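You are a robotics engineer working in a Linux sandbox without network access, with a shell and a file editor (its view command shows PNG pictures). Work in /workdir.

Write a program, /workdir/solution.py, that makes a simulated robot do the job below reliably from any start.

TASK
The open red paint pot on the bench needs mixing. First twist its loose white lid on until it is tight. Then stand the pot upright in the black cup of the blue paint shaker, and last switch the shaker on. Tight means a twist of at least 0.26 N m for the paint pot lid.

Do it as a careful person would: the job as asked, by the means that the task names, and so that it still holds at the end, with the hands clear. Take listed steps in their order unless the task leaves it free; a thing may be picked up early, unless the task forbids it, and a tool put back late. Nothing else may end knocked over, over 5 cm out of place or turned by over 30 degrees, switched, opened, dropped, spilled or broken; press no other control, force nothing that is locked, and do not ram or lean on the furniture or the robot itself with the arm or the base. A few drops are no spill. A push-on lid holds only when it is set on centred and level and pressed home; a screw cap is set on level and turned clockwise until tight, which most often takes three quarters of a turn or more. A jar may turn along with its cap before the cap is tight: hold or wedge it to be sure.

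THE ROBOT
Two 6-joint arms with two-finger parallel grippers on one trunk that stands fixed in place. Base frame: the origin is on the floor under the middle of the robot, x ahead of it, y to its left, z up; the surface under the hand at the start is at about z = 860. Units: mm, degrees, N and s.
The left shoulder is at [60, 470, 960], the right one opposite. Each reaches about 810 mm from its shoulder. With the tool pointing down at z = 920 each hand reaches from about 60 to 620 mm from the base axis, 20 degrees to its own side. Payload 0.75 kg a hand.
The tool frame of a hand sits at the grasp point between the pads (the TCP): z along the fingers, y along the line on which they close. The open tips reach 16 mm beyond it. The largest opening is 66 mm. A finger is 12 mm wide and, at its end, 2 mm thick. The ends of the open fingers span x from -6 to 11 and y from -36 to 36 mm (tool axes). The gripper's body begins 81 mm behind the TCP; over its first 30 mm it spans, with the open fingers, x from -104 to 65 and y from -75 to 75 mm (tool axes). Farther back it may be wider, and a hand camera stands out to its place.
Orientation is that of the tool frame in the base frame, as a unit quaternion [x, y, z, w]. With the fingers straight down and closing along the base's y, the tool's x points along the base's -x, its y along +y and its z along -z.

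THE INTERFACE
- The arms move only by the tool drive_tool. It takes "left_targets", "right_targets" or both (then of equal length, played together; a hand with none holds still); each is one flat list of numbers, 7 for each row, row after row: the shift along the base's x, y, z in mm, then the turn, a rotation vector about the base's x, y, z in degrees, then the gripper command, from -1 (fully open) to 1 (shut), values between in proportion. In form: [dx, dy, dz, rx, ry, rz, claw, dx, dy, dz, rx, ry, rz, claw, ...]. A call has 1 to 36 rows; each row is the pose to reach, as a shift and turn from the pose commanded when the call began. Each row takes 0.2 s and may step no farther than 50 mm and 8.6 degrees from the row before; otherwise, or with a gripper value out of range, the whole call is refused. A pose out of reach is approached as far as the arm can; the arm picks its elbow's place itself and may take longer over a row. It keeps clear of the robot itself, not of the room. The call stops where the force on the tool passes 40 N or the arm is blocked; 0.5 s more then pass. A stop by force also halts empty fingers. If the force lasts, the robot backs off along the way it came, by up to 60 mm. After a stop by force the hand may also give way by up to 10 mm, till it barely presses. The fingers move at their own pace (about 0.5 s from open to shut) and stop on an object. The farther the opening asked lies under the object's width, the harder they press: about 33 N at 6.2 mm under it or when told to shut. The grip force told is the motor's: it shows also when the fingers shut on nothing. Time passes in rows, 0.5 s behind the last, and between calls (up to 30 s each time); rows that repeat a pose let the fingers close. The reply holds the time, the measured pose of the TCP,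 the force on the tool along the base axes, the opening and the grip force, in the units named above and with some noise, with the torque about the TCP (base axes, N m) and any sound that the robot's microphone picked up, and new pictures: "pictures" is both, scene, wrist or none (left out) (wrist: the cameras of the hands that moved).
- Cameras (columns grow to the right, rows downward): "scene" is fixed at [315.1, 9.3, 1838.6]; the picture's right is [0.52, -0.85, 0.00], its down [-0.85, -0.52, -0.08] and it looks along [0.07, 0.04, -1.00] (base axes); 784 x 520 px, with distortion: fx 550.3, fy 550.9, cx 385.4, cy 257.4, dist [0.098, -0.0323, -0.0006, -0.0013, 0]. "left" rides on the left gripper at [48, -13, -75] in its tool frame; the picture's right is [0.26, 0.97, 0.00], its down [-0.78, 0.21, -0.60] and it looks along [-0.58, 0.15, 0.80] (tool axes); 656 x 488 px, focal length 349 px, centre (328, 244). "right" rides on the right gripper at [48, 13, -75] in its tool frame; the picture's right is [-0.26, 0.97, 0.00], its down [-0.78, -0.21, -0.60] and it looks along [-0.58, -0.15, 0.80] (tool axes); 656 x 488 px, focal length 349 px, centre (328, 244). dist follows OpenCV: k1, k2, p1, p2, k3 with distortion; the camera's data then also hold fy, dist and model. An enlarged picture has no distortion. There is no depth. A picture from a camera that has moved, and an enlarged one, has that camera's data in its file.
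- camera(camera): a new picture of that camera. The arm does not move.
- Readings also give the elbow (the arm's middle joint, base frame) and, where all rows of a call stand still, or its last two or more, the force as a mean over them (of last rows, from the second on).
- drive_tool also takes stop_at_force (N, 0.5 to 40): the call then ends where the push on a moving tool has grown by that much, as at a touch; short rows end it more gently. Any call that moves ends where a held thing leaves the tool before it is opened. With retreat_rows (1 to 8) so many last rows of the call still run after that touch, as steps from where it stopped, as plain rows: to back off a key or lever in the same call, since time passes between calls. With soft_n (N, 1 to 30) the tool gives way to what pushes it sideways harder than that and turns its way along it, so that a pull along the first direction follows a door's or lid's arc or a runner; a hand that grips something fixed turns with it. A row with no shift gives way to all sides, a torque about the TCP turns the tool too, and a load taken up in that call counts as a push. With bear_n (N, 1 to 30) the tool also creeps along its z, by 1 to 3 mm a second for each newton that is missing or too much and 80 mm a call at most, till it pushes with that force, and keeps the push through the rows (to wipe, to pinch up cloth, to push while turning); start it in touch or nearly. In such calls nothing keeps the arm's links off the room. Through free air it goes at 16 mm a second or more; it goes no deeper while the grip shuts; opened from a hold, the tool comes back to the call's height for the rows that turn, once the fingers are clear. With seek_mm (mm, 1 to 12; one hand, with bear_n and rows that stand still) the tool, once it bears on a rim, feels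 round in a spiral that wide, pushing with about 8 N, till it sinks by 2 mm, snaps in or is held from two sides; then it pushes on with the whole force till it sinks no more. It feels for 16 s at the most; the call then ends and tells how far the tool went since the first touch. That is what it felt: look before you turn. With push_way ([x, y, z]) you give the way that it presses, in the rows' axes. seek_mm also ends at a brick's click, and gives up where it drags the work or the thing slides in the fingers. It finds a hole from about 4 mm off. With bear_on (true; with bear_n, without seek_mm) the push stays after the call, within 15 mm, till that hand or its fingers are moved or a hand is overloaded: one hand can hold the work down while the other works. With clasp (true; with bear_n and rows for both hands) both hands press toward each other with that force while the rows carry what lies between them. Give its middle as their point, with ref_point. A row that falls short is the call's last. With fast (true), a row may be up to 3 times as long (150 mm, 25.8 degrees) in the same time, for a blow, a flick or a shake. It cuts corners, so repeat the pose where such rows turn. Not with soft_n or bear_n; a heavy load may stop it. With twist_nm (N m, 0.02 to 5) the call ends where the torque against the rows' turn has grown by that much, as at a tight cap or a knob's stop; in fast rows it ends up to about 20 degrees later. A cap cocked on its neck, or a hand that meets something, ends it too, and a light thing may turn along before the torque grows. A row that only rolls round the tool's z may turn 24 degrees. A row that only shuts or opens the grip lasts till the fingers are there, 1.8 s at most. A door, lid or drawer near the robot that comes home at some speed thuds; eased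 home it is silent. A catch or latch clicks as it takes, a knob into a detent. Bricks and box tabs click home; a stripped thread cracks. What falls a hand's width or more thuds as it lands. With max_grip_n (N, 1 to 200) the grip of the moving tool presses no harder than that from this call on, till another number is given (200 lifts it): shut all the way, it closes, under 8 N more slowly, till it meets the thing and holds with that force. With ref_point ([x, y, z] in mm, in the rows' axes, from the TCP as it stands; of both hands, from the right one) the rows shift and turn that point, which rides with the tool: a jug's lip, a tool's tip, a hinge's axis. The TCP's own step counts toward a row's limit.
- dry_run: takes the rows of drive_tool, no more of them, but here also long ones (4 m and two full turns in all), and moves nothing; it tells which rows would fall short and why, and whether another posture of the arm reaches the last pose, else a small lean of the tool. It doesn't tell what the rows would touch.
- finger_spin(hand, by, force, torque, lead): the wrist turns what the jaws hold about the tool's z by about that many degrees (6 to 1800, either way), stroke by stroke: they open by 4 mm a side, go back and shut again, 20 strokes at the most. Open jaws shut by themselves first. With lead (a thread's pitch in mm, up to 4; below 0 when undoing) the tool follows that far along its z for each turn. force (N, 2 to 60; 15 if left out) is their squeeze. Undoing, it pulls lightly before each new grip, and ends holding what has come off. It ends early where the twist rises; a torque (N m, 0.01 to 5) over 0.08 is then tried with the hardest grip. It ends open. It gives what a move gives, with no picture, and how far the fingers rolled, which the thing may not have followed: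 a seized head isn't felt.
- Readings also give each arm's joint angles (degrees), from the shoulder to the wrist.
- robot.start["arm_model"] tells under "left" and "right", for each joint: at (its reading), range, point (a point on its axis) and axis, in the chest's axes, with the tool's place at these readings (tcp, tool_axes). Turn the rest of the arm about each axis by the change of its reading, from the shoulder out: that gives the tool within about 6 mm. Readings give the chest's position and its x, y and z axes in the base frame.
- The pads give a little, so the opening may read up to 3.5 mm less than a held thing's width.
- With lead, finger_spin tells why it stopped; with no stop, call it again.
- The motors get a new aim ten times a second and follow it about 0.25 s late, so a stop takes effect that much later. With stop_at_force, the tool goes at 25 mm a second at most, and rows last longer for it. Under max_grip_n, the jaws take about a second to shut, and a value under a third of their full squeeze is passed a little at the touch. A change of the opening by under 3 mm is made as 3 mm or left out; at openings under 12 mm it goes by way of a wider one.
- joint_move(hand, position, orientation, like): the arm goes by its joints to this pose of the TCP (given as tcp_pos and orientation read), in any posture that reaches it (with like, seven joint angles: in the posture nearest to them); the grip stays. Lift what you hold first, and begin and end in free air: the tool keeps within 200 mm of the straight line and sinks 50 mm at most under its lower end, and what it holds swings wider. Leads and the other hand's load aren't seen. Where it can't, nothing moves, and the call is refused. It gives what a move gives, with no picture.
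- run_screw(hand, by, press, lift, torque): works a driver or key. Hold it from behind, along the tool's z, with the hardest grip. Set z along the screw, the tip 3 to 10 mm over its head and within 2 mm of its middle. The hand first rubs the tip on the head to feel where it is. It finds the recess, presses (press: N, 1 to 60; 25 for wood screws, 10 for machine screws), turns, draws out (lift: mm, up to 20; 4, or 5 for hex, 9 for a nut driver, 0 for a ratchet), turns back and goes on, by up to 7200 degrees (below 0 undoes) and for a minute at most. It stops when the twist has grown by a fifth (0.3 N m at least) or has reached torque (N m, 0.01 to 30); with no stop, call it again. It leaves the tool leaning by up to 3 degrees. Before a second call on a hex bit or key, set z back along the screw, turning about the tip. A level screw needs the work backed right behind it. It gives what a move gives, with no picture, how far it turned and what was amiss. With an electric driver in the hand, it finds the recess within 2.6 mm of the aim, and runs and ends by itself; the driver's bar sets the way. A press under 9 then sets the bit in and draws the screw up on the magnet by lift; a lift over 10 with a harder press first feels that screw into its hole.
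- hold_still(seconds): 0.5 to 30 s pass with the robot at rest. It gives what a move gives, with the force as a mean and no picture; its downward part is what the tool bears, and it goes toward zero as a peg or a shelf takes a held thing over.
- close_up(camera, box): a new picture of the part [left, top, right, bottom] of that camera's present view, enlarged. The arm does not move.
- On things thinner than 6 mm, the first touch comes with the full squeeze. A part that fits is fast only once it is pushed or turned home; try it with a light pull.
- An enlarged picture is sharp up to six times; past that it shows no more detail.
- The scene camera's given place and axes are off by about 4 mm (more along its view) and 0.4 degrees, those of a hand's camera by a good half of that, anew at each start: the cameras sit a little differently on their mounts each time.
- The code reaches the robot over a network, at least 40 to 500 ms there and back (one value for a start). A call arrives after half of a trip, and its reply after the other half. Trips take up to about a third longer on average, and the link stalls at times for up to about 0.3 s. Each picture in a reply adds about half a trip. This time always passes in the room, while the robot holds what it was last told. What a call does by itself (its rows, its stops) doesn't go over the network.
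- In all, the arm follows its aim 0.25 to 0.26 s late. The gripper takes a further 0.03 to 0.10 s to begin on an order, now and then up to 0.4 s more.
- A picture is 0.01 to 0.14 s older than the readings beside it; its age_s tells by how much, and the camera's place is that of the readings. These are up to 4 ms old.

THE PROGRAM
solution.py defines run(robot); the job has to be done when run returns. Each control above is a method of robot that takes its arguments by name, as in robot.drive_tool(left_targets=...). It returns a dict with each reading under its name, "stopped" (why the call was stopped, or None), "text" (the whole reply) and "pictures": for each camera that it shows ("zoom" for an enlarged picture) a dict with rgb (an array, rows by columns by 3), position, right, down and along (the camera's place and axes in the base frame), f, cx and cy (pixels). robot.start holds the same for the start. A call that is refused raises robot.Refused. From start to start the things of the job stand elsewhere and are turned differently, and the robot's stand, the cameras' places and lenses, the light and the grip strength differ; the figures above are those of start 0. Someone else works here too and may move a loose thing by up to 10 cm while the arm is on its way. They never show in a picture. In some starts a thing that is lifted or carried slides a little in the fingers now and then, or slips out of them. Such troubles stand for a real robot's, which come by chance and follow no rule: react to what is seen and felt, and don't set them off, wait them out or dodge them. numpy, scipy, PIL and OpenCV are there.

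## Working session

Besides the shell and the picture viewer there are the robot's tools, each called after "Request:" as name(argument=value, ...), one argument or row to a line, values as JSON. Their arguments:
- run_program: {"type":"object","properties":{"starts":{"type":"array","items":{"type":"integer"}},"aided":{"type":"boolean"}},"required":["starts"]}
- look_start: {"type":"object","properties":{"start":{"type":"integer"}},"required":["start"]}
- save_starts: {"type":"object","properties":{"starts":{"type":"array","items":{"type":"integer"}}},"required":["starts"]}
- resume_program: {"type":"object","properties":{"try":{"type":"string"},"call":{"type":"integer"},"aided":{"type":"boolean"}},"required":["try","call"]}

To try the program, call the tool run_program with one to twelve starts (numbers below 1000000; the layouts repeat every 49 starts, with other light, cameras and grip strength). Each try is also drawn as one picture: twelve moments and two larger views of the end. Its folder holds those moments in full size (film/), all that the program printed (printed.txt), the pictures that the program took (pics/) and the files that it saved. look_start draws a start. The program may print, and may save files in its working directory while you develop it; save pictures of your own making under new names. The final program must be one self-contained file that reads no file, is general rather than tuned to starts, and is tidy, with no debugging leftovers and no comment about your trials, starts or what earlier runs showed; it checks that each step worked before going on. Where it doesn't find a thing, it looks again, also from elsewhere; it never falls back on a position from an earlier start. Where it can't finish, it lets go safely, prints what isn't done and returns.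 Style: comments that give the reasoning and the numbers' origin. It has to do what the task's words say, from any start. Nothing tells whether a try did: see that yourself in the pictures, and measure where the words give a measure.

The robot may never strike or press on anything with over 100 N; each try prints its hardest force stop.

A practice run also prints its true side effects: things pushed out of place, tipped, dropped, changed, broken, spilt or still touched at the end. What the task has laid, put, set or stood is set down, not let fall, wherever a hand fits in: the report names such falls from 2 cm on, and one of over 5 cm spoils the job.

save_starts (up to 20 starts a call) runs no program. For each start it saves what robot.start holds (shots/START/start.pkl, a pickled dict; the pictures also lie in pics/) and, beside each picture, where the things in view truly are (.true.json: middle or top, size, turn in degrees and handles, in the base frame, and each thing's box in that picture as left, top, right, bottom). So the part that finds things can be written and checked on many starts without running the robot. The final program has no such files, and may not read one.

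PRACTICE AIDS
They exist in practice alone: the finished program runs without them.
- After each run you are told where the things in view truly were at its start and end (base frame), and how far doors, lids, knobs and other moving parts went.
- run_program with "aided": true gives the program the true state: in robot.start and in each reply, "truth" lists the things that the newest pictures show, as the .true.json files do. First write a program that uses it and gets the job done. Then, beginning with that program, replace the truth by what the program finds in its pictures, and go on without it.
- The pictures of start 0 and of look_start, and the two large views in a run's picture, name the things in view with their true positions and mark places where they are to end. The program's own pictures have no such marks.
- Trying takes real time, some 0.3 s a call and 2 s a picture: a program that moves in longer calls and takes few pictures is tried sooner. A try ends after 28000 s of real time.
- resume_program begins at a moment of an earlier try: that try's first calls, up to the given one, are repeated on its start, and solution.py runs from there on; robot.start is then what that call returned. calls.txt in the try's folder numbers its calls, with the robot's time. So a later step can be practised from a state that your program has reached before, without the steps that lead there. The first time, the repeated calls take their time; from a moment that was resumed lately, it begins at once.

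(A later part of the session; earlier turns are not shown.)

```bash
cd /workdir && python3 rep.py 033 && wc -l src/*.py solution.py
```

```text
== 033_start1
SURVEY0 {0 dz21 t0} lid=0.12 
 PICK14 sink7.4/14 touch-0.2 gl28.5 START_39 {337 dz37 t0} sink4.8/15 {120 dz23 t1} mouth=0.15 
 TO_MEE62 {120 dz23 t6} HOLD_B66 {120 dz23 t6} {120 dz23 t6} gr29.1 T[.04 .08 .05] REGRIP80 {120 dz22 t6} {120 dz22 t6} sink-0.4/11 gl28.8 T[.05 .04 .15 .08 .11 .11 .08 .09 .10 .12 .21 .18 .44 .05 .03 .05] REGRIP115 {232 dz21 t6} {232 dz21 t6} sink0.1/12 gl29.1 T[.33 .43] REGRIP142 {235 dz21 t6} {235 dz21 t6} sink-0.5/7 gl29.4 
 STAND_159 cd-0.4,-0.4 {235 dz21 t5} cd0.7,0.2 fd0.2,-2. sink-0.5/17 SURVEY185 lid=0.69 lid=0.69 lid=0.69 lid=0.68 lid=0.69 lid=0.68 lid=0.69 SWITCH202 gl11.8 ['heard: click'] SURVEY219 ['left hand out of reach, approached as far as the arm can: row 3 (row 
 !! Done: the lid is tight, the pot stands in the cup and the shaker runs.
== 033_start25
SURVEY0 
 PICK12 sink8.7/12 touch-2. gl28.4 START_35 {133 dz36 t0} sink5.7/21 {200 dz23 t1} mouth=0.23 
 TO_MEE66 HOLD_B69 lookr(0.80_2.7)_STALE lookr(0.74_2.8)_STALE gr27.5 T[.05 .06 .08] REGRIP83 sink-0.6/10 gl28.4 T[.05 .04 .07 .09 .05 .10 .10 .07 .10 .08 .05 .10 .09 .05 .08 .07 .06 .21 .36 .37 .37 .42 .09 .12 .06] REGRIP129 {33 dz21 t1} sink-0.5/13 gl28.6 T[.45] REGRIP152 sink-0.5/8 gl28.6 
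 STAND_169 cd-0.5,-0.1 cd-0.1,0.1 fd-0.1,0.2 sink0.1/18 SURVEY196 cd-0.1,0.1 SWITCH213 gl12.4 ['heard: click'] SURVEY228 
 !! Done: the lid is tight, the pot stands in the cup and the shaker runs.
== 033_start31
SURVEY0 
 PICK12 sink9.1/13 touch-2.8 gl28.5 lookl(0.39_1.7)_STALE near=0.68 mouth=0.62 START_36 {213 dz34 t0} near=0.63 sink5.7/20 {282 dz23 t2} lookl(0.25_2.7)_STALE mouth=0.33 
 TO_MEE67 HOLD_B70 gr28.3 T[.03 .03 .10] REGRIP85 sink0.6/11 gl28.3 T[.08 .07 .05 .07 .09 .13 .19 .10 .11 .13 .04 .06 .09 .08 .08 .09 .04 .09 .30 .41 .03 .07 .05] REGRIP131 {111 dz21 t0} sink0.4/10 gl28.6 T[.43] REGRIP153 sink0.1/8 gl28.5 
 STAND_171 cd-0.4,0.3 cd-1.8,0.2 fd-0.3,0.4 sink-2.7/22 SURVEY201 cd-0.2,0.1 SWITCH218 gl12.3 ['heard: click'] SURVEY236 
 !! Done: the lid is tight, the pot stands in the cup and the shaker runs.
== 033_start33
SURVEY0 
 PICK12 sink6.5/13 touch0.6 gl28.5 START_36 {208 dz37 t0} sink4.9/19 {357 dz23 t1} lookl(0.11_5.1)_STALE mouth=0.15 
 TO_MEE63 HOLD_B67 gr29.8 T[.04 .02 .00] REGRIP82 sink-0.5/14 gl28.3 T[.07 .03 .05 .06 .02 .08 .05 .12 .14 .15 .22 .26 .34 .36 .38 .01 .01 .07] REGRIP124 {103 dz21 t3} sink-0.8/9 gl28.9 T[.26 .34 .40] REGRIP147 {106 dz21 t3} sink-1.0/6 gl28.5 
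 STAND_163 cd-0.4,-0.2 cd2.1,0.6 fd-0.1,-0.4 sink0.4/14 SURVEY185 cd-0.2,0. SWITCH202 lookl(0.04_4.7)_STALE gl11.6 ['heard: click'] SURVEY220 
 !! Done: the lid is tight, the pot stands in the cup and the shaker runs.
== 033_start46
SURVEY0 
 PICK12 sink7.5/10 touch-0.3 gl28.1 START_33 {89 dz37 t0} sink5.6/18 {237 dz22 t1} lookl(0.62_2.6)_STALE mouth=0.21 
 TO_MEE59 HOLD_B63 lookr(0.83_2.6)_STALE lookr(0.78_2.5)_STALE gr30.3 T[.03 .04 .03] REGRIP77 sink-1.5/13 gl28.5 T[.08 .08 .04 .01 .09 .05 .07 .04 .04 .06 .20 .26 .37 .03 -.03 .04] REGRIP117 {342 dz21 t2} sink-0.9/13 gl28.9 T[.34 .38] REGRIP143 {346 dz21 t2} sink-0.4/10 gl28.5 
 STAND_162 cd-0.3,-0.4 cd-0.1,0.6 fd0.1,-0.6 sink-2.6/15 SURVEY186 cd-0.2,0.1 SWITCH203 gl12.6 ['heard: click'] SURVEY221 lid=0.69 
 !! Done: the lid is tight, the pot stands in the cup and the shaker runs.
== 033_start9
SURVEY0 
 PICK12 sink7.7/13 touch-0.2 gl28.4 START_36 {165 dz37 t0} sink5.9/25 {312 dz23 t1} lookl(0.64_4.0)_STALE mouth=0.29 
 TO_MEE70 HOLD_B74 gr29.6 T[.04 .05 .11] REGRIP89 sink-0.5/13 gl28.4 T[.07 .07 .11 .10 .03 .04 .03 .04 .03 .05 .15 .32 .41 .05 .01 .03] REGRIP128 {62 dz22 t2} sink0.6/12 gl28.7 T[.39] REGRIP151 sink-0.3/8 gl28.6 
 STAND_168 cd-0.9,-0.3 {63 dz21 t5} cd-1.2,1.6 fd-0.6,-1.8 sink-1.5/13 SURVEY189 SWITCH206 gl13.0 ['heard: click'] SURVEY222 
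 !! Done: the lid is tight, the pot stands in the cup and the shaker runs.
   246 src/a_head.py
   283 src/b_hand.py
   121 src/c_round.py
    44 src/d_cell.py
   464 src/e_job.py
    36 src/x_cell.py
     5 src/x_exp.py
    18 src/x_round.py
    70 src/z_debug.py
    25 src/z_seton.py
  1228 solution.py
  2540 total
```

```bash
cd /workdir && cat src/a_head.py src/b_hand.py
```

```text
import cv2
import numpy as np
from scipy.ndimage import map_coordinates
from scipy.optimize import minimize
from scipy.spatial.transform import Rotation

BENCH = 860.0                    # height of the bench top (task sheet)
UP = np.array([0.0, 0.0, 1.0])
WORK_X, WORK_Y = (260, 800), (-260, 520)    # the part of the bench that is searched and mapped
TIP = 16.0                       # the fingertips reach this far past the TCP (task sheet)
OPEN = 66.0                      # largest opening (task sheet)


class Trouble(Exception):
    """A step can't be done or didn't work."""


def turn(rotvec_deg):
    return Rotation.from_rotvec(np.radians(rotvec_deg)).as_matrix()


def turn_of(matrix):
    return np.degrees(Rotation.from_matrix(matrix).as_rotvec())


def unit(v):
    return v / np.linalg.norm(v, axis=-1, keepdims=True)


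def righted(axes, direction, goal=UP):
    """The axes, turned the shortest way so that their own `direction` points toward `goal`."""
    return Rotation.align_vectors([goal], [axes @ direction])[0].as_matrix() @ axes


def attitude(heading, pitch=90.0, roll=0.0):
    """Tool axes with the fingers pointing toward `heading`, `pitch` degrees under the horizontal.

    At roll 0 the hand's camera is below (or behind) the fingers, at roll 180 above them.
    """
    return turn([0, 0, heading]) @ turn([0, pitch - 90, 0]) @ np.diag([-1.0, 1, -1]) @ turn([0, 0, roll])


def blur(image, sigma):
    return cv2.GaussianBlur(image, (0, 0), sigma)


def pixels(image, uv):
    return map_coordinates(image, [uv[..., 1], uv[..., 0]], order=1, mode="nearest")


def lattice(*axes):
    return np.stack(np.meshgrid(*axes, indexing="ij"), -1)


def climb(score, start, step):
    """The local maximum of `score` near `start`."""
    simplex = start + np.vstack([np.zeros(len(start)), np.eye(len(start)) * step])
    options = dict(initial_simplex=simplex, xatol=0.02, fatol=1e-4)
    return minimize(lambda x: -score(x), start, method="Nelder-Mead", options=options).x


# --------------------------------------------------------------------------------------------
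# Pictures
# --------------------------------------------------------------------------------------------

class Picture:
    """One picture with the camera's pose; `axes` has the rows right, down and along."""

    def __init__(self, data):
        self.rgb = data["rgb"].astype(np.float32)
        self.position = np.array(data["position"], float)
        u, _, vt = np.linalg.svd(np.array([data["right"], data["down"], data["along"]], float))
        self.axes = u @ vt
        self.focal = np.array([data["f"], data.get("fy", data["f"])], float)
        self.centre = np.array([data["cx"], data["cy"]], float)
        self.dist = data.get("dist")
        self.size = np.array(self.rgb.shape[1::-1])
        # Colour is taken as log ratios, which shadow and exposure leave nearly alone.
        logs = np.log(blur(self.rgb, 0.8) + 4)
        self.warm = logs[..., 0] - logs[..., 2]
        self.red = np.clip(logs[..., 0] - logs[..., 1], 0, 1.2)
        self.light = np.log(self.rgb @ np.float32([0.6, 0.4, 0]) + 4)
        # Wood is orange: red over green over blue. What is far greyer than most of it isn't wood.
        orange = (self.warm > 0.3) & (self.red > 0.1) & (self.red < 0.65 * self.warm) & (logs[..., 0] > 3.75)
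        self.wood_warmth = float(np.median(self.warm[orange])) if orange.sum() > 500 else 0.9
        self.wood = orange & (self.warm > 0.55 * self.wood_warmth)
        self.inner_wood = cv2.erode(self.wood.astype(np.uint8), np.ones((5, 5)))
        self.grey = -np.clip(np.abs(self.warm) / self.wood_warmth, 0, 1.1)
        self.blue = np.clip(-self.warm, 0, 0.6)

    def moved(self, shift, rotation):
        other = object.__new__(Picture)
        other.__dict__.update(self.__dict__, position=self.position + shift, axes=self.axes @ rotation.T)
        return other

    def _distort(self, xy):
        k1, k2, p1, p2, k3 = self.dist
        x, y = xy[..., 0], xy[..., 1]
        r = np.minimum(x * x + y * y, 2.0)      # the lens polynomial holds only near the picture
        scale = 1 + r * (k1 + r * (k2 + r * k3))
        return np.stack([x * scale + 2 * p1 * x * y + p2 * (r + 2 * x * x),
                         y * scale + 2 * p2 * x * y + p1 * (r + 2 * y * y)], -1)

    def project(self, points):
        d = (np.asarray(points, float) - self.position) @ self.axes.T
        xy = d[..., :2] / np.maximum(d[..., 2:], 1.0)
        return self.centre + self.focal * (xy if self.dist is None else self._distort(xy))

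    def on_level(self, uv, z):
        """Where the rays through pixels `uv` meet the height z."""
        seen = xy = (np.asarray(uv, float) - self.centre) / self.focal
        for _ in range(0 if self.dist is None else 8):
            xy = xy + seen - self._distort(xy)
        ray = np.concatenate([xy, np.ones_like(xy[..., :1])], -1) @ self.axes
        return self.position + ray * (z - self.position[2]) / ray[..., 2:]

    def shows(self, points, margin=0):
        uv = self.project(points)
        return ((uv >= margin) & (uv <= self.size - 1 - margin)).all(-1)

    def drape(self, image, points, smooth=True):
        """The values of `image` at a grid of points in the room; 0 outside the picture."""
        uv = np.clip(self.project(points), -9, 2000).astype(np.float32)
        return cv2.remap(image, uv[..., 0], uv[..., 1], cv2.INTER_LINEAR if smooth else cv2.INTER_NEAREST)

    def edge_steps(self, image, points, ahead, gap):
        """How much `image` rises across an outline, from `gap` pixels on its right to its left."""
        uv = self.project(points)
        along = unit(self.project(ahead) - uv + 1e-9)
        side = np.stack([along[..., 1], -along[..., 0]], -1) * gap
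        return pixels(image, uv + side) - pixels(image, uv - side)


# --------------------------------------------------------------------------------------------
# The wood grain as a ruler
# --------------------------------------------------------------------------------------------

class BenchMap:
    """A plan of the bench's grain, made by the fixed camera.

    The hands truly lie up to 6 degrees and several mm from their readings. Laying a hand's
    picture over this plan gives that camera's true pose, in the frame of the fixed camera.
    """

    # mm per cell: the two blurs (mm) whose difference keeps the grain and drops the shading
    LEVELS = {3: (3, 12), 2: (2, 7), 1: (1, 4)}
    # What is known of a hand camera's pose beforehand: 6 mm and 3.5 degrees (task sheet).
    PRIOR = np.diag(1 / np.array([6.0] * 3 + [0.06] * 3) ** 2)

    def __init__(self, pictures):
        points = lattice(np.arange(*WORK_X), np.arange(*WORK_Y), [BENCH])[:, :, 0]
        total = np.zeros(points.shape[:2], np.float32)
        weights = total.copy()
        for picture in pictures:
            light, seen, footprint = self._sample(picture, points, 1)
            inside = cv2.distanceTransform(seen.astype(np.uint8), cv2.DIST_L2, 3)
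            weight = np.minimum(inside, 20) / footprint.astype(np.float32) ** 4     # sharpest wins
            total += light * weight
            weights += weight
        known = cv2.erode((weights > 0).astype(np.uint8), np.ones((3, 3))) > 0
        self.levels = {}
        for cell, (fine, wide) in self.LEVELS.items():
            grain = self._grain(total / (weights + 1e-9), weights > 0, fine, wide)
            self.levels[cell] = points[::cell, ::cell], grain[::cell, ::cell], known[::cell, ::cell]

    @staticmethod
    def _sample(picture, points, cell):
        d = points - picture.position
        reach = np.linalg.norm(d, axis=-1)
        facing = np.clip(d @ picture.axes[2] / reach, 0.05, 1)
        footprint = reach ** 2 / np.abs(d[..., 2]) / picture.focal[0] * facing ** 1.5   # mm per pixel
        seen = picture.drape(picture.inner_wood, points, smooth=False) > 0
        shrink = cell / np.median(footprint[seen]) if seen.any() else 1
        light = blur(picture.light, 0.45 * shrink) if shrink > 1.3 else picture.light
        return picture.drape(light, points), seen, footprint

    @staticmethod
    def _grain(light, seen, fine, wide):
        mask = seen.astype(np.float32)

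        def mean(image, sigma):
            return blur(image * mask, sigma) / (blur(mask, sigma) + 1e-4)
        band = mean(light, fine) - mean(light, wide)
        return mask * band / np.sqrt(mean(band * band, 1.2 * wide) + 0.008 ** 2)

    def _view(self, picture, cell, window=np.s_[:, :]):
        light, seen, footprint = self._sample(picture, self.levels[cell][0][window], cell)
        seen &= footprint < max(1.1 * cell, 1.6)
        fine, wide = self.LEVELS[cell]
        return self._grain(light, seen, fine / cell, wide / cell), seen

    def _guesses(self, picture, cells=15):
        """Rough poses, best first, from sliding the view over the plan at several yaws."""
        points, grain, known = self.levels[3]
        found = []
        for yaw in (-6, -3, 0, 3, 6):
            turned = picture.moved(0, turn([0, 0, yaw]))
            view, seen = self._view(turned, 3)
            if seen.sum() < 200:
                continue
            match, overlap = (cv2.matchTemplate(np.pad(np.float32(a), cells), np.float32(b), cv2.TM_CCORR)
                              for a, b in ((grain * known, view), (known, seen)))
            match /= np.sqrt(np.maximum(overlap, 0) + 100)
            slide = 3.0 * (np.array(np.unravel_index(match.argmax(), match.shape)) - cells)
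            ray = points[seen].mean(0) - picture.position
            tilt = np.cross(unit(ray), unit(ray + np.append(slide, 0)))
            found.append((match.max(), turned.moved(0, turn(np.degrees(tilt)))))
        return [guess for _, guess in sorted(found, key=lambda f: -f[0])]

    def _refine(self, picture, prior, cell):
        """Gauss-Newton on the camera's six freedoms: picture, agreement and its spread in mm."""
        rows, columns = np.nonzero(self._view(picture, 3)[1] & self.levels[3][2])
        if len(rows) < 150:
            return picture, 0.0, np.inf
        window = tuple(slice(max(0, 3 * k.min() - 15) // cell, (3 * k.max() + 15) // cell) for k in (rows, columns))
        points, grain, known = (layer[window] for layer in self.levels[cell])
        for _ in range(8):
            view, seen = self._view(picture, cell, window)
            use = known & (cv2.erode(seen.astype(np.uint8), np.ones((3, 3))) > 0)
            if use.sum() < 100:
                return picture, 0.0, np.inf
            # Patches that don't correlate (shadows of the arms, things that stand up) count little.
            both, plan, own = (blur(a * use, 5 / cell + 1)[use] for a in (grain * view, grain ** 2, view ** 2))
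            agreement = both / np.sqrt(plan * own + 1e-6)
            miss = (view - grain)[use]
            weight = np.clip(agreement + 0.1, 0.05, 1) ** 3 / (1 + miss ** 2) * cell ** 2 / 30
            gx, gy = (g[use] for g in np.gradient((grain + view) / 2, cell))
            ray = points[use] - picture.position
            push = np.stack([gx, gy, -(gx * ray[:, 0] + gy * ray[:, 1]) / ray[:, 2]], 1)
            jacobian = np.hstack([push, np.cross(ray, push)])
            normal = (jacobian.T * weight) @ jacobian + self.PRIOR
            off = np.append(picture.position - prior.position, np.radians(turn_of(picture.axes.T @ prior.axes)))
            step = 1.3 * np.linalg.solve(normal, jacobian.T @ (weight * miss) - self.PRIOR @ off)
            picture = picture.moved(step[:3], turn(np.degrees(step[3:])))
            if np.abs(step[:3]).max() < 0.08 * cell and np.abs(step[3:]).max() < 5e-4 * cell:
                break
        return picture, float(agreement.mean()), float(np.sqrt(np.diag(np.linalg.inv(normal))[:3].max()))

    def locate(self, picture):
        """The picture with its true pose, or None if it shows too little grain that fits."""
        best = max((self._refine(start, picture, 3) for start in [picture] + self._guesses(picture)[:3]),
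                   key=lambda result: result[1])
        for cell in (2, 1):
            best = self._refine(best[0], picture, cell)
        # A right fit agrees by 0.5 or more and a chance fit by about 0.25.
        return best[0] if best[1] > 0.42 and best[2] < 2.5 else None


# --------------------------------------------------------------------------------------------
# The hands
# --------------------------------------------------------------------------------------------

class Arm:
    """Kinematics from robot.start["arm_model"]; the third of its seven joints is fixed."""

    def __init__(self, model, chest, chest_axes):
        frame = np.array(chest_axes, float).T
        self.zero = np.array(model["at"], float)
        self.limits = np.array(model["range"], float)
        self.points = chest + np.array(model["point"]) @ frame.T
        self.axes = np.array(model["axis"]) @ frame.T
        self.tcp = chest + frame @ model["tcp"]
        self.tool = frame @ Rotation.from_matrix(np.array(model["tool_axes"]).T).as_matrix()
        self.shoulder = self.points[1]

    def forward(self, joints):
        """TCP, tool axes, and the tool's motion (mm and degrees) per degree of each joint."""
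        rotation, shift, points, axes = np.eye(3), np.zeros(3), [], []
        for point, axis, angle in zip(self.points, self.axes, joints - self.zero):
            points.append(rotation @ point + shift)
            axes.append(rotation @ axis)
            rotation = rotation @ turn(axis * angle)
            shift = points[-1] - rotation @ point
        tcp = rotation @ self.tcp + shift
        jacobian = np.hstack([np.radians(np.cross(axes, tcp - points)), axes]).T
        return tcp, rotation @ self.tool, jacobian

    def inverse(self, position, axes, joints):
        """The joints, near the given ones, that come closest to a pose, and the miss in mm."""
        scale = np.array([1, 1, 1, 3.5, 3.5, 3.5])      # mm per degree at 200 mm, the hand's length
        for _ in range(60):
            tcp, tool, jacobian = self.forward(joints)
            miss = scale * np.append(position - tcp, turn_of(axes @ tool.T))
            if np.linalg.norm(miss) < 0.05:
                break
            jacobian = jacobian * scale[:, None]
            step = np.linalg.solve(jacobian.T @ jacobian + 0.02 * np.eye(7), jacobian.T @ miss)
            joints = np.clip(joints + step / max(1, np.abs(step).max() / 12), *self.limits.T)
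        return joints, np.linalg.norm(miss)

    def heading(self, position):
        d = position[:2] - self.shoulder[:2]
        return np.degrees(np.arctan2(d[1], d[0]))

    def distance(self, position):
        return np.linalg.norm(position[:2] - self.shoulder[:2])


def finger_outline(width):
    """Points on the outline of both fingertips in the tool frame, each with one a bit farther on.

    A tip's end spans x from -1 to 9.5 mm; the two edges that run back from it were triangulated.
    """
    points, ahead = [], []
    for side in (-1, 1):
        near, far = np.array([[9.5, side * width / 2, TIP], [-1.0, side * width / 2, TIP]])
        corners = [near + [2.1, side * 9.6, -15], near, far, far + [-5.3, side * 1.3, -15]][::-side]
        for a, b in zip(corners, corners[1:]):
            share = np.linspace(0.15, 0.85, 8)[:, None]
            points.append(a + (b - a) * share)
            ahead.append(a + (b - a) * (share + 0.05))
    return np.vstack(points), np.vstack(ahead)


class Hand:
    """One arm, commanded by the true pose of its tool as far as that is known."""

    # Degrees by which each joint trails its command through friction; set a little low, so that
    # making up for it never overshoots.
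    SLACK = np.array([0.10, 0.70, 0.0, 0.33, 0.08, 0.10, 0.15])

    def __init__(self, cell, side):
        start = cell.robot.start
        self.cell, self.side = cell, side
        self.arm = Arm(start["arm_model"][side], np.array(start["chest position"]), start["chest axes"])
        self.opening = OPEN                  # the opening that is asked for
        self.shift = np.zeros(3)             # true minus read position
        self.tilt = np.eye(3)                # turn from the read to the true axes
        # The commanded axes. A hand that reads within its sag of upright was told to be upright.
        self.aim = self.read_pose[1]
        if np.linalg.norm(turn_of(self.aim @ attitude(0).T)) < 2:
            self.aim = attitude(0)
        self.mount = None                    # the camera's true place in the tool frame

    def reading(self, name):
        return np.array(self.cell.last[f"{self.side}_{name}"], float)

    @property
    def read_pose(self):
        return self.reading("tcp_pos"), Rotation.from_quat(self.reading("orientation")).as_matrix()

    @property
    def position(self):
        return self.read_pose[0] + self.shift

    @property
    def axes(self):
        return self.tilt @ self.read_pose[1]

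    @property
    def joints(self):
        return self.reading("joint angles")

    @property
    def width(self):
        return float(self.reading("width"))

    @property
    def holding(self):
        return self.opening == 0 and self.width > 20

    @property
    def upright(self):
        return self.axes[2, 2] < -0.988       # within 9 degrees

    @property
    def twist(self):
        """The torque, in N m, against a clockwise roll."""
        return float(-self.reading("wrist_torque") @ self.axes[:, 2])

    def solve(self, position, axes, joints=None):
        return self.arm.inverse(position - self.shift, self.tilt.T @ axes, self.joints if joints is None else joints)

    # ---- seeing

    def find_mount(self, picture):
        """Finds where the camera sits on its mount, from the dark fingertips in its picture."""
        tcp, axes = self.read_pose
        points, ahead = (p @ axes.T + tcp for p in finger_outline(self.width))

        def score(offset, image, gap):
            offset = (offset @ axes.T)[..., None, :]
            return np.tanh(1.5 * picture.edge_steps(image, points - offset, ahead - offset, gap)).mean(-1)
        logs = np.log(picture.rgb[..., 0] + 10)
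        fine = np.arange(-9, 9.1, 0.75)      # the mount is off by some 2 mm, more along its view
        offsets = lattice(fine, fine, fine[::2]).reshape(-1, 3)
        offset = offsets[score(offsets, blur(logs, 1.5), 2.5).argmax()]
        sharp = blur(picture.rgb[..., 0], 0.9) / 100
        offset = climb(lambda x: score(x, sharp, 0.8), offset, 0.7)
        self.mount = axes.T @ (picture.position - tcp) + offset
        return score(offset, logs, 2.5)

    def glance(self):
        """A picture with the camera's pose as far as it is known."""
        picture = Picture(self.cell.call("camera", camera=self.side)["pictures"][self.side])
        return picture.moved(self.position + self.axes @ self.mount - picture.position, self.tilt)

    def look(self):
        """A picture with the camera's true pose. Where it shows the bench, the hand learns from it."""
        picture = self.glance()
        fitted = self.cell.map.locate(picture)
        if fitted is None:
            return picture
        tilt = fitted.axes.T @ picture.axes @ self.tilt
        shift = fitted.position - tilt @ self.read_pose[1] @ self.mount - self.read_pose[0]
        if np.abs(shift).max() > 28 or np.linalg.norm(turn_of(tilt)) > 11:      # more than an arm is ever off
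            return picture
        self.shift, self.tilt = shift, tilt
        return fitted

    def touched(self, z):
        """Learns from the fingertips' touch at the height z how far they are from the camera.

        The pictures give the camera's direction from the tips well, but its distance only to 3 mm.
        """
        tips = self.position + finger_outline(self.width)[0] @ self.axes.T
        ray = self.axes @ (TIP * UP - self.mount)
        error = ray * (z - tips[:, 2].min()) / ray[2]
        self.mount, self.shift = self.mount - self.axes.T @ error, self.shift + error

    # ---- moving

    def drive(self, steps, **options):
        """Plays rows of shifts and turns with the present opening."""
        claw = 1 - 2 * self.opening / OPEN
        rows = [float(value) for step in steps for value in (*step, claw)]
        stopped = self.cell.call("drive_tool", pictures="none", **{f"{self.side}_targets": rows}, **options)["stopped"]
        self.aim = turn(steps[-1][3:]) @ self.aim
        # Rows that stop or fall short leave the command where the hand is; sag and a press make 4 degrees.
        if stopped or np.linalg.norm(turn_of(self.aim @ self.read_pose[1].T)) > 6:
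            self.aim = self.read_pose[1]
        if stopped:
            raise Trouble(stopped)

    def _slack(self, joints, change):
        return self.arm.forward(joints)[2] @ (self.SLACK * np.sign(change) * (np.abs(change) > 0.04))

    def move(self, position, axes=None, speed=35.0):
        """One straight move, `speed` mm a row.

        The rows lead each joint by its slack and give that back at the end, so that the joints
        are left unstrained and don't creep on.
        """
        axes = self.axes if axes is None else axes
        way = self.miss(position, axes)
        count = int(np.clip(np.ceil(max(np.linalg.norm(way[:3]) / speed, np.linalg.norm(way[3:]) / 7)), 1, 33))
        # The slack that counts is that of each joint's last way of turning.
        joints = self.arm.inverse(*self.read_pose, self.joints)[0]
        for share in np.linspace(0, 1 - 1 / count, 1 + count // 3 + (count > 1))[1:]:
            joints = self.solve(self.position + share * way[:3], turn(share * way[3:]) @ self.axes, joints)[0]
        end = self.solve(position, axes, joints)[0]
        slack = self._slack(end, end - joints)
        # The tool sags from its command about the base's axes, whichever way it is turned.
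        swing = self.aim @ self.axes.T @ way[3:]
        shares = np.append(np.arange(1, count + 1) / count, [1, 1, 1])
        leads = np.append(np.minimum(1, 3 * shares[:-1]), 0)
        self.drive([np.append(share * way[:3] + lead * slack[:3],
                              turn_of(turn(lead * slack[3:]) @ turn(share * swing)))
                    for share, lead in zip(shares, leads)])

    def hover(self, point, place, axes, height):
        """Brings a point of the tool over a place, tipped back by as much as `sink` tips it forward."""
        hinge = unit(np.cross(place - self.arm.shoulder, UP))
        tipped = turn(hinge * np.degrees(height / self.arm.distance(place))) @ axes
        self.settle(place + height * UP - tipped @ point, tipped, across=2, height=3, speed=20)

    def sink(self, point, place, across=1.0):
        """Lowers a point of the tool to a place just below; gives the height left if it is stopped.

        The shoulder gives the drop, a third of a degree a step. Every move scatters by half a
        millimetre, so each step also steers sideways with the wrist, which sticks least.
        """
        # What the shoulder is told and doesn't do, presses; this many degrees make about 4.5 N.
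        limit = self.arm.distance(place) / 480
        lead, owed, sunk, waits = self.SLACK[1], -1.3 * limit, 0.0, 0      # it sticks longest at first
        for _ in range(80):
            miss = place - self.position - self.axes @ point
            if miss[2] > -0.7 or owed > limit:
                break
            waits = waits + 1 if np.hypot(*miss[:2]) > across and waits < 2 and miss[2] > -18 else 0
            jacobian, change = self.arm.forward(self.joints)[2], np.zeros(7)
            change[1] = 0 if waits else min(0.33, (miss[2] - 0.5) / jacobian[2, 1])
            change[4:6] = np.linalg.solve(jacobian[:2, 4:6], 0.8 * miss[:2] - jacobian[:2, 1] * change[1])
            slack = self._slack(self.joints, change * [0, 0, 0, 0, 1, 1, 0])
            step = jacobian @ change
            expected = self.position[2] + step[2]
            if not waits:
                step, lead = step + jacobian[:, 1] * lead, 0
            self.drive([(step + slack) * share for share in (0.5, 1, 1)] + [step])
            done = change[1] + (self.position[2] - expected) / jacobian[2, 1]
            sunk += done
            owed = 0 if done > 0.13 and sunk > 0.4 and not waits else owed + change[1] - done
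        if not lead:
            self.swing(-self.SLACK[1] - max(owed, 0))
        return -miss[2]

    def swing(self, angle):
        """Tells the shoulder alone to go down by this angle."""
        step = self.arm.forward(self.joints)[2][:, 1] * angle
        self.drive([step / 2, step])

    def roll(self, angle, step=20.0, rest=1):
        """Turns the last joint alone, clockwise as seen from the wrist."""
        parts = int(np.ceil(abs(angle) / 170))          # a row's turn can't pass half a turn
        for _ in range(parts):
            count = int(np.ceil(abs(angle) / parts / step))
            shares = np.append(np.arange(1, count + 1) / count, np.ones(rest))
            self.drive([np.append(np.zeros(3), share * angle / parts * self.aim[:, 2]) for share in shares])

    def wind(self, reading):
        """Rolls till the last joint has this reading; it falls in a clockwise turn."""
        self.roll(self.joints[6] - reading)

    def miss(self, position, axes):
        return np.append(position - self.position, turn_of(axes @ self.axes.T))

    def settle(self, position, axes, across=1.5, height=2.0, speed=35.0):
        """Moves, and corrects till the readings are within `across` and `height` mm of the aim."""
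        for _ in range(8):
            miss = self.miss(position, axes)
            if np.hypot(*miss[:2]) < across and abs(miss[2]) < height and np.linalg.norm(miss[3:]) < 1:
                return
            self.move(position, axes, speed)
        if np.linalg.norm(self.miss(position, axes)) > 6:
            raise Trouble(f"the {self.side} hand doesn't get to its place")

    def grip(self, opening, **options):
        self.opening = opening
        self.drive([np.zeros(6)] * 2, **options)
```

```bash
cd /workdir && cat src/c_round.py src/d_cell.py
```

```text
# --------------------------------------------------------------------------------------------
# Finding things by their outlines
# --------------------------------------------------------------------------------------------

# Sizes in mm, measured in the pictures against the bench.
LID_RADIUS, LID_HEIGHT = 15.0, 13.0
POT_RADIUS, POT_HEIGHT = 16.0, 44.0
MOUTH_RADIUS = 10.2                 # where the red paint meets the white neck
LID_RESTS, LID_SEATED = 46.0, 42.7  # the lid's middle over the pot's foot: just set on, and tight
CUP_FLOOR, CUP_MIDDLE, CUP_RIM = BENCH + 70, BENCH + 77, BENCH + 84
LEVEL = np.eye(3)[:2]


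def ring(radius, axis=UP, count=48):
    """A circle round an axis, anticlockwise as seen from its tip."""
    first = unit(np.cross(axis, [0.3, 1.0, 0.1]))
    angles = np.linspace(0, 2 * np.pi, count, endpoint=False)[:, None]
    return radius * (first * np.cos(angles) + np.cross(axis, first) * np.sin(angles))


def rounded_box(half_x, half_y, corner, count=64):
    """A level rectangle with round corners, anticlockwise."""
    rays = ring(1.0, count=count)
    inner = np.array([half_x - corner, half_y - corner, 0])
    points = rays * (half_x + half_y)
    for _ in range(20):
        points -= rays * (np.linalg.norm(np.maximum(np.abs(points) - inner, 0), axis=1, keepdims=True) - corner)
    return points


CUP_OUTLINE, SHAKER_OUTLINE = rounded_box(23.1, 23.1, 18.6), rounded_box(53, 49, 13)


def outline_steps(picture, image, middles, rim, height, gap, axis=UP):
    """How much higher `image` is inside than outside, all round the outlines of upright prisms."""
    points = np.asarray(middles)[..., None, :] + rim
    along = np.roll(rim, -1, 0) - np.roll(rim, 1, 0)
    # On the side that faces the camera the outline is the lower rim, elsewhere the upper.
    facing = ((picture.position - points) * np.cross(along, axis)).sum(-1, keepdims=True) > 0
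    points = points + np.where(facing, -0.5, 0.5) * height * axis
    return picture.edge_steps(image, points, points + 0.1 * along, gap)


def lid_score(picture, middles, gap=2.0):
    """Near 1 where a colourless drum of the lid's size stands against wood or red paint."""
    return np.tanh(1.5 * gap * outline_steps(picture, picture.grey, middles, ring(LID_RADIUS), LID_HEIGHT, gap)).mean(-1)


def near_lid_score(picture, middles, gap=2.0, axis=UP, radius=LID_RADIUS):
    """The same for a lid at the fingers, where anything may lie behind it: any edge counts."""
    grey, light = (outline_steps(picture, image, middles, ring(radius, axis), LID_HEIGHT, gap, axis)
                   for image in (picture.grey, picture.light))
    return np.tanh(gap * (1.5 * grey + np.abs(light))).mean(-1)


def mouth_score(picture, middles, gap=2.0):
    """Near 1 where red paint shows in the neck of an open pot."""
    return np.tanh(gap * outline_steps(picture, picture.red, middles, ring(MOUTH_RADIUS), 0, gap)).mean(-1)


def cup_score(picture, middles, gap=2.0, yaw=0.0):
    """Near 1 where the black cup, a rounded square, stands against the blue shaker."""
    rim = CUP_OUTLINE @ turn([0, 0, yaw]).T
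    return np.tanh(-2 * gap * outline_steps(picture, picture.blue, middles, rim, 9.0, gap)).mean(-1)


def foot_score(picture, middles, gap=2.0, axis=UP):
    """Near 1 where the near edge of the pot's foot shows against the cup or the shaker."""
    rim = ring(POT_RADIUS - 0.5, axis)
    near = unit(rim) @ unit(np.cross(np.cross(axis, picture.position - np.reshape(middles, (-1, 3))[0]), axis)) > 0.3
    steps = outline_steps(picture, picture.light, middles, rim, 0, gap, axis)
    return np.tanh(gap * steps[..., near]).mean(-1)


def red_share(picture, lid):
    """How much of the side of the pot under this lid is red; its label is white."""
    rim = ring(POT_RADIUS)
    rim = rim[rim @ unit((picture.position - lid) * [1, 1, 0]) > 0.3 * POT_RADIUS]
    points = (lid + rim + np.arange(-40, -8, 2)[:, None, None] * UP).reshape(-1, 3)
    return float((pixels(picture.red, picture.project(points)) > 0.65).mean())


def fit(score, picture, guess, reach, directions=LEVEL, **shape):
    """The best place within `reach` mm of the guess along the given directions, and its score."""
    steps = np.arange(-reach, reach + 0.1, 0.8)
    offsets = lattice(*[steps] * len(directions)).reshape(-1, len(directions))
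    offsets = offsets[np.linalg.norm(offsets @ directions, axis=1) < reach + 0.8]
    best = offsets[score(picture, guess + offsets @ directions, **shape).argmax()]
    best = guess + climb(lambda x: score(picture, guess + x @ directions, 1.0, **shape), best, 0.5) @ directions
    return best, float(score(picture, best, **shape))


def scan(score, pictures, z, least):
    """All places on the bench, at the height z, that score at least `least`; the best first."""
    grid = lattice(np.arange(*WORK_X, 2.0), np.arange(*WORK_Y, 2.0), [z]).reshape(-1, 3)
    found = []
    for picture in pictures:
        places = grid[picture.shows(grid, 25)]
        places = places[pixels(picture.inner_wood, picture.project(places)) == 0]
        scores = score(picture, places, 3.0)
        while len(scores) and scores.max() > least - 0.15:
            guess = places[scores.argmax()]
            found.append(fit(score, picture, guess, 2))
            scores[np.linalg.norm(places - guess, axis=1) < LID_RADIUS] = -1
    best = []
    for place, value in sorted(found, key=lambda f: -f[1]):
        if value >= least and all(np.linalg.norm(place - other) > LID_RADIUS for other, _ in best):
            best.append((place, value))
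    return [place for place, _ in best]


def shaker_yaw(picture, cup):
    """How the shaker is turned, from its blue outline. The cup sits 8 mm behind its middle."""
    def score(x, gap):
        rim = (SHAKER_OUTLINE - [8, 0, 0]) @ turn([0, 0, x[2]]).T
        middle = [cup[0] + x[0], cup[1] + x[1], BENCH + 33]
        return np.tanh(2 * gap * outline_steps(picture, picture.blue, middle, rim, 38, gap)).mean()
    rough = max(np.arange(-90.0, 90, 2), key=lambda yaw: score([0, 0, yaw], 6))
    return climb(lambda x: score(x, 3), np.array([0, 0, rough]), 1.5)[2]


# --------------------------------------------------------------------------------------------
# The workplace
# --------------------------------------------------------------------------------------------

class Cell:
    """The two hands and the fixed camera."""

    def __init__(self, robot):
        self.robot, self.last = robot, robot.start
        self.clicks = 0
        self.scene = Picture(robot.start["pictures"]["scene"])
        self.left, self.right = Hand(self, "left"), Hand(self, "right")
        for hand in (self.left, self.right):
            hand.find_mount(Picture(robot.start["pictures"][hand.side]))
        self.views, self.map = [], None

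    def call(self, name, **arguments):
        try:
            reply = getattr(self.robot, name)(**arguments)
        except self.robot.Refused as refusal:
            raise Trouble(f"{name} was refused: {refusal}") from refusal
        if "left_tcp_pos" in reply:
            self.last = reply
        self.clicks += "click" in reply["text"]
        return reply

    def close_up(self, point, half_width):
        half = half_width * self.scene.focal[0] / np.linalg.norm(self.scene.position - point) * np.array([1, 0.8])
        middle = self.scene.project(point)
        box = np.clip([middle - half, middle + half], 0, self.scene.size).ravel()
        return Picture(self.call("close_up", camera="scene", box=[int(edge) for edge in box])["pictures"]["zoom"])

    def survey(self):
        """Six close-ups, of about half a millimetre a pixel, that cover the work area."""
        self.views = [self.close_up(np.array([x, y, BENCH]), 210) for x in (370, 600) for y in (-100, 120, 340)]
        self.map = self.map or BenchMap(self.views)

    def clutter(self, points):
        """1 where no close-up shows bare wood under a point, else 0."""
        below = points * [1, 1, 0] + BENCH * UP
        bare = [view.shows(below) * pixels(view.wood.astype(np.float32), view.project(below)) for view in self.views]
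        return 1 - np.max(bare, axis=0)
```

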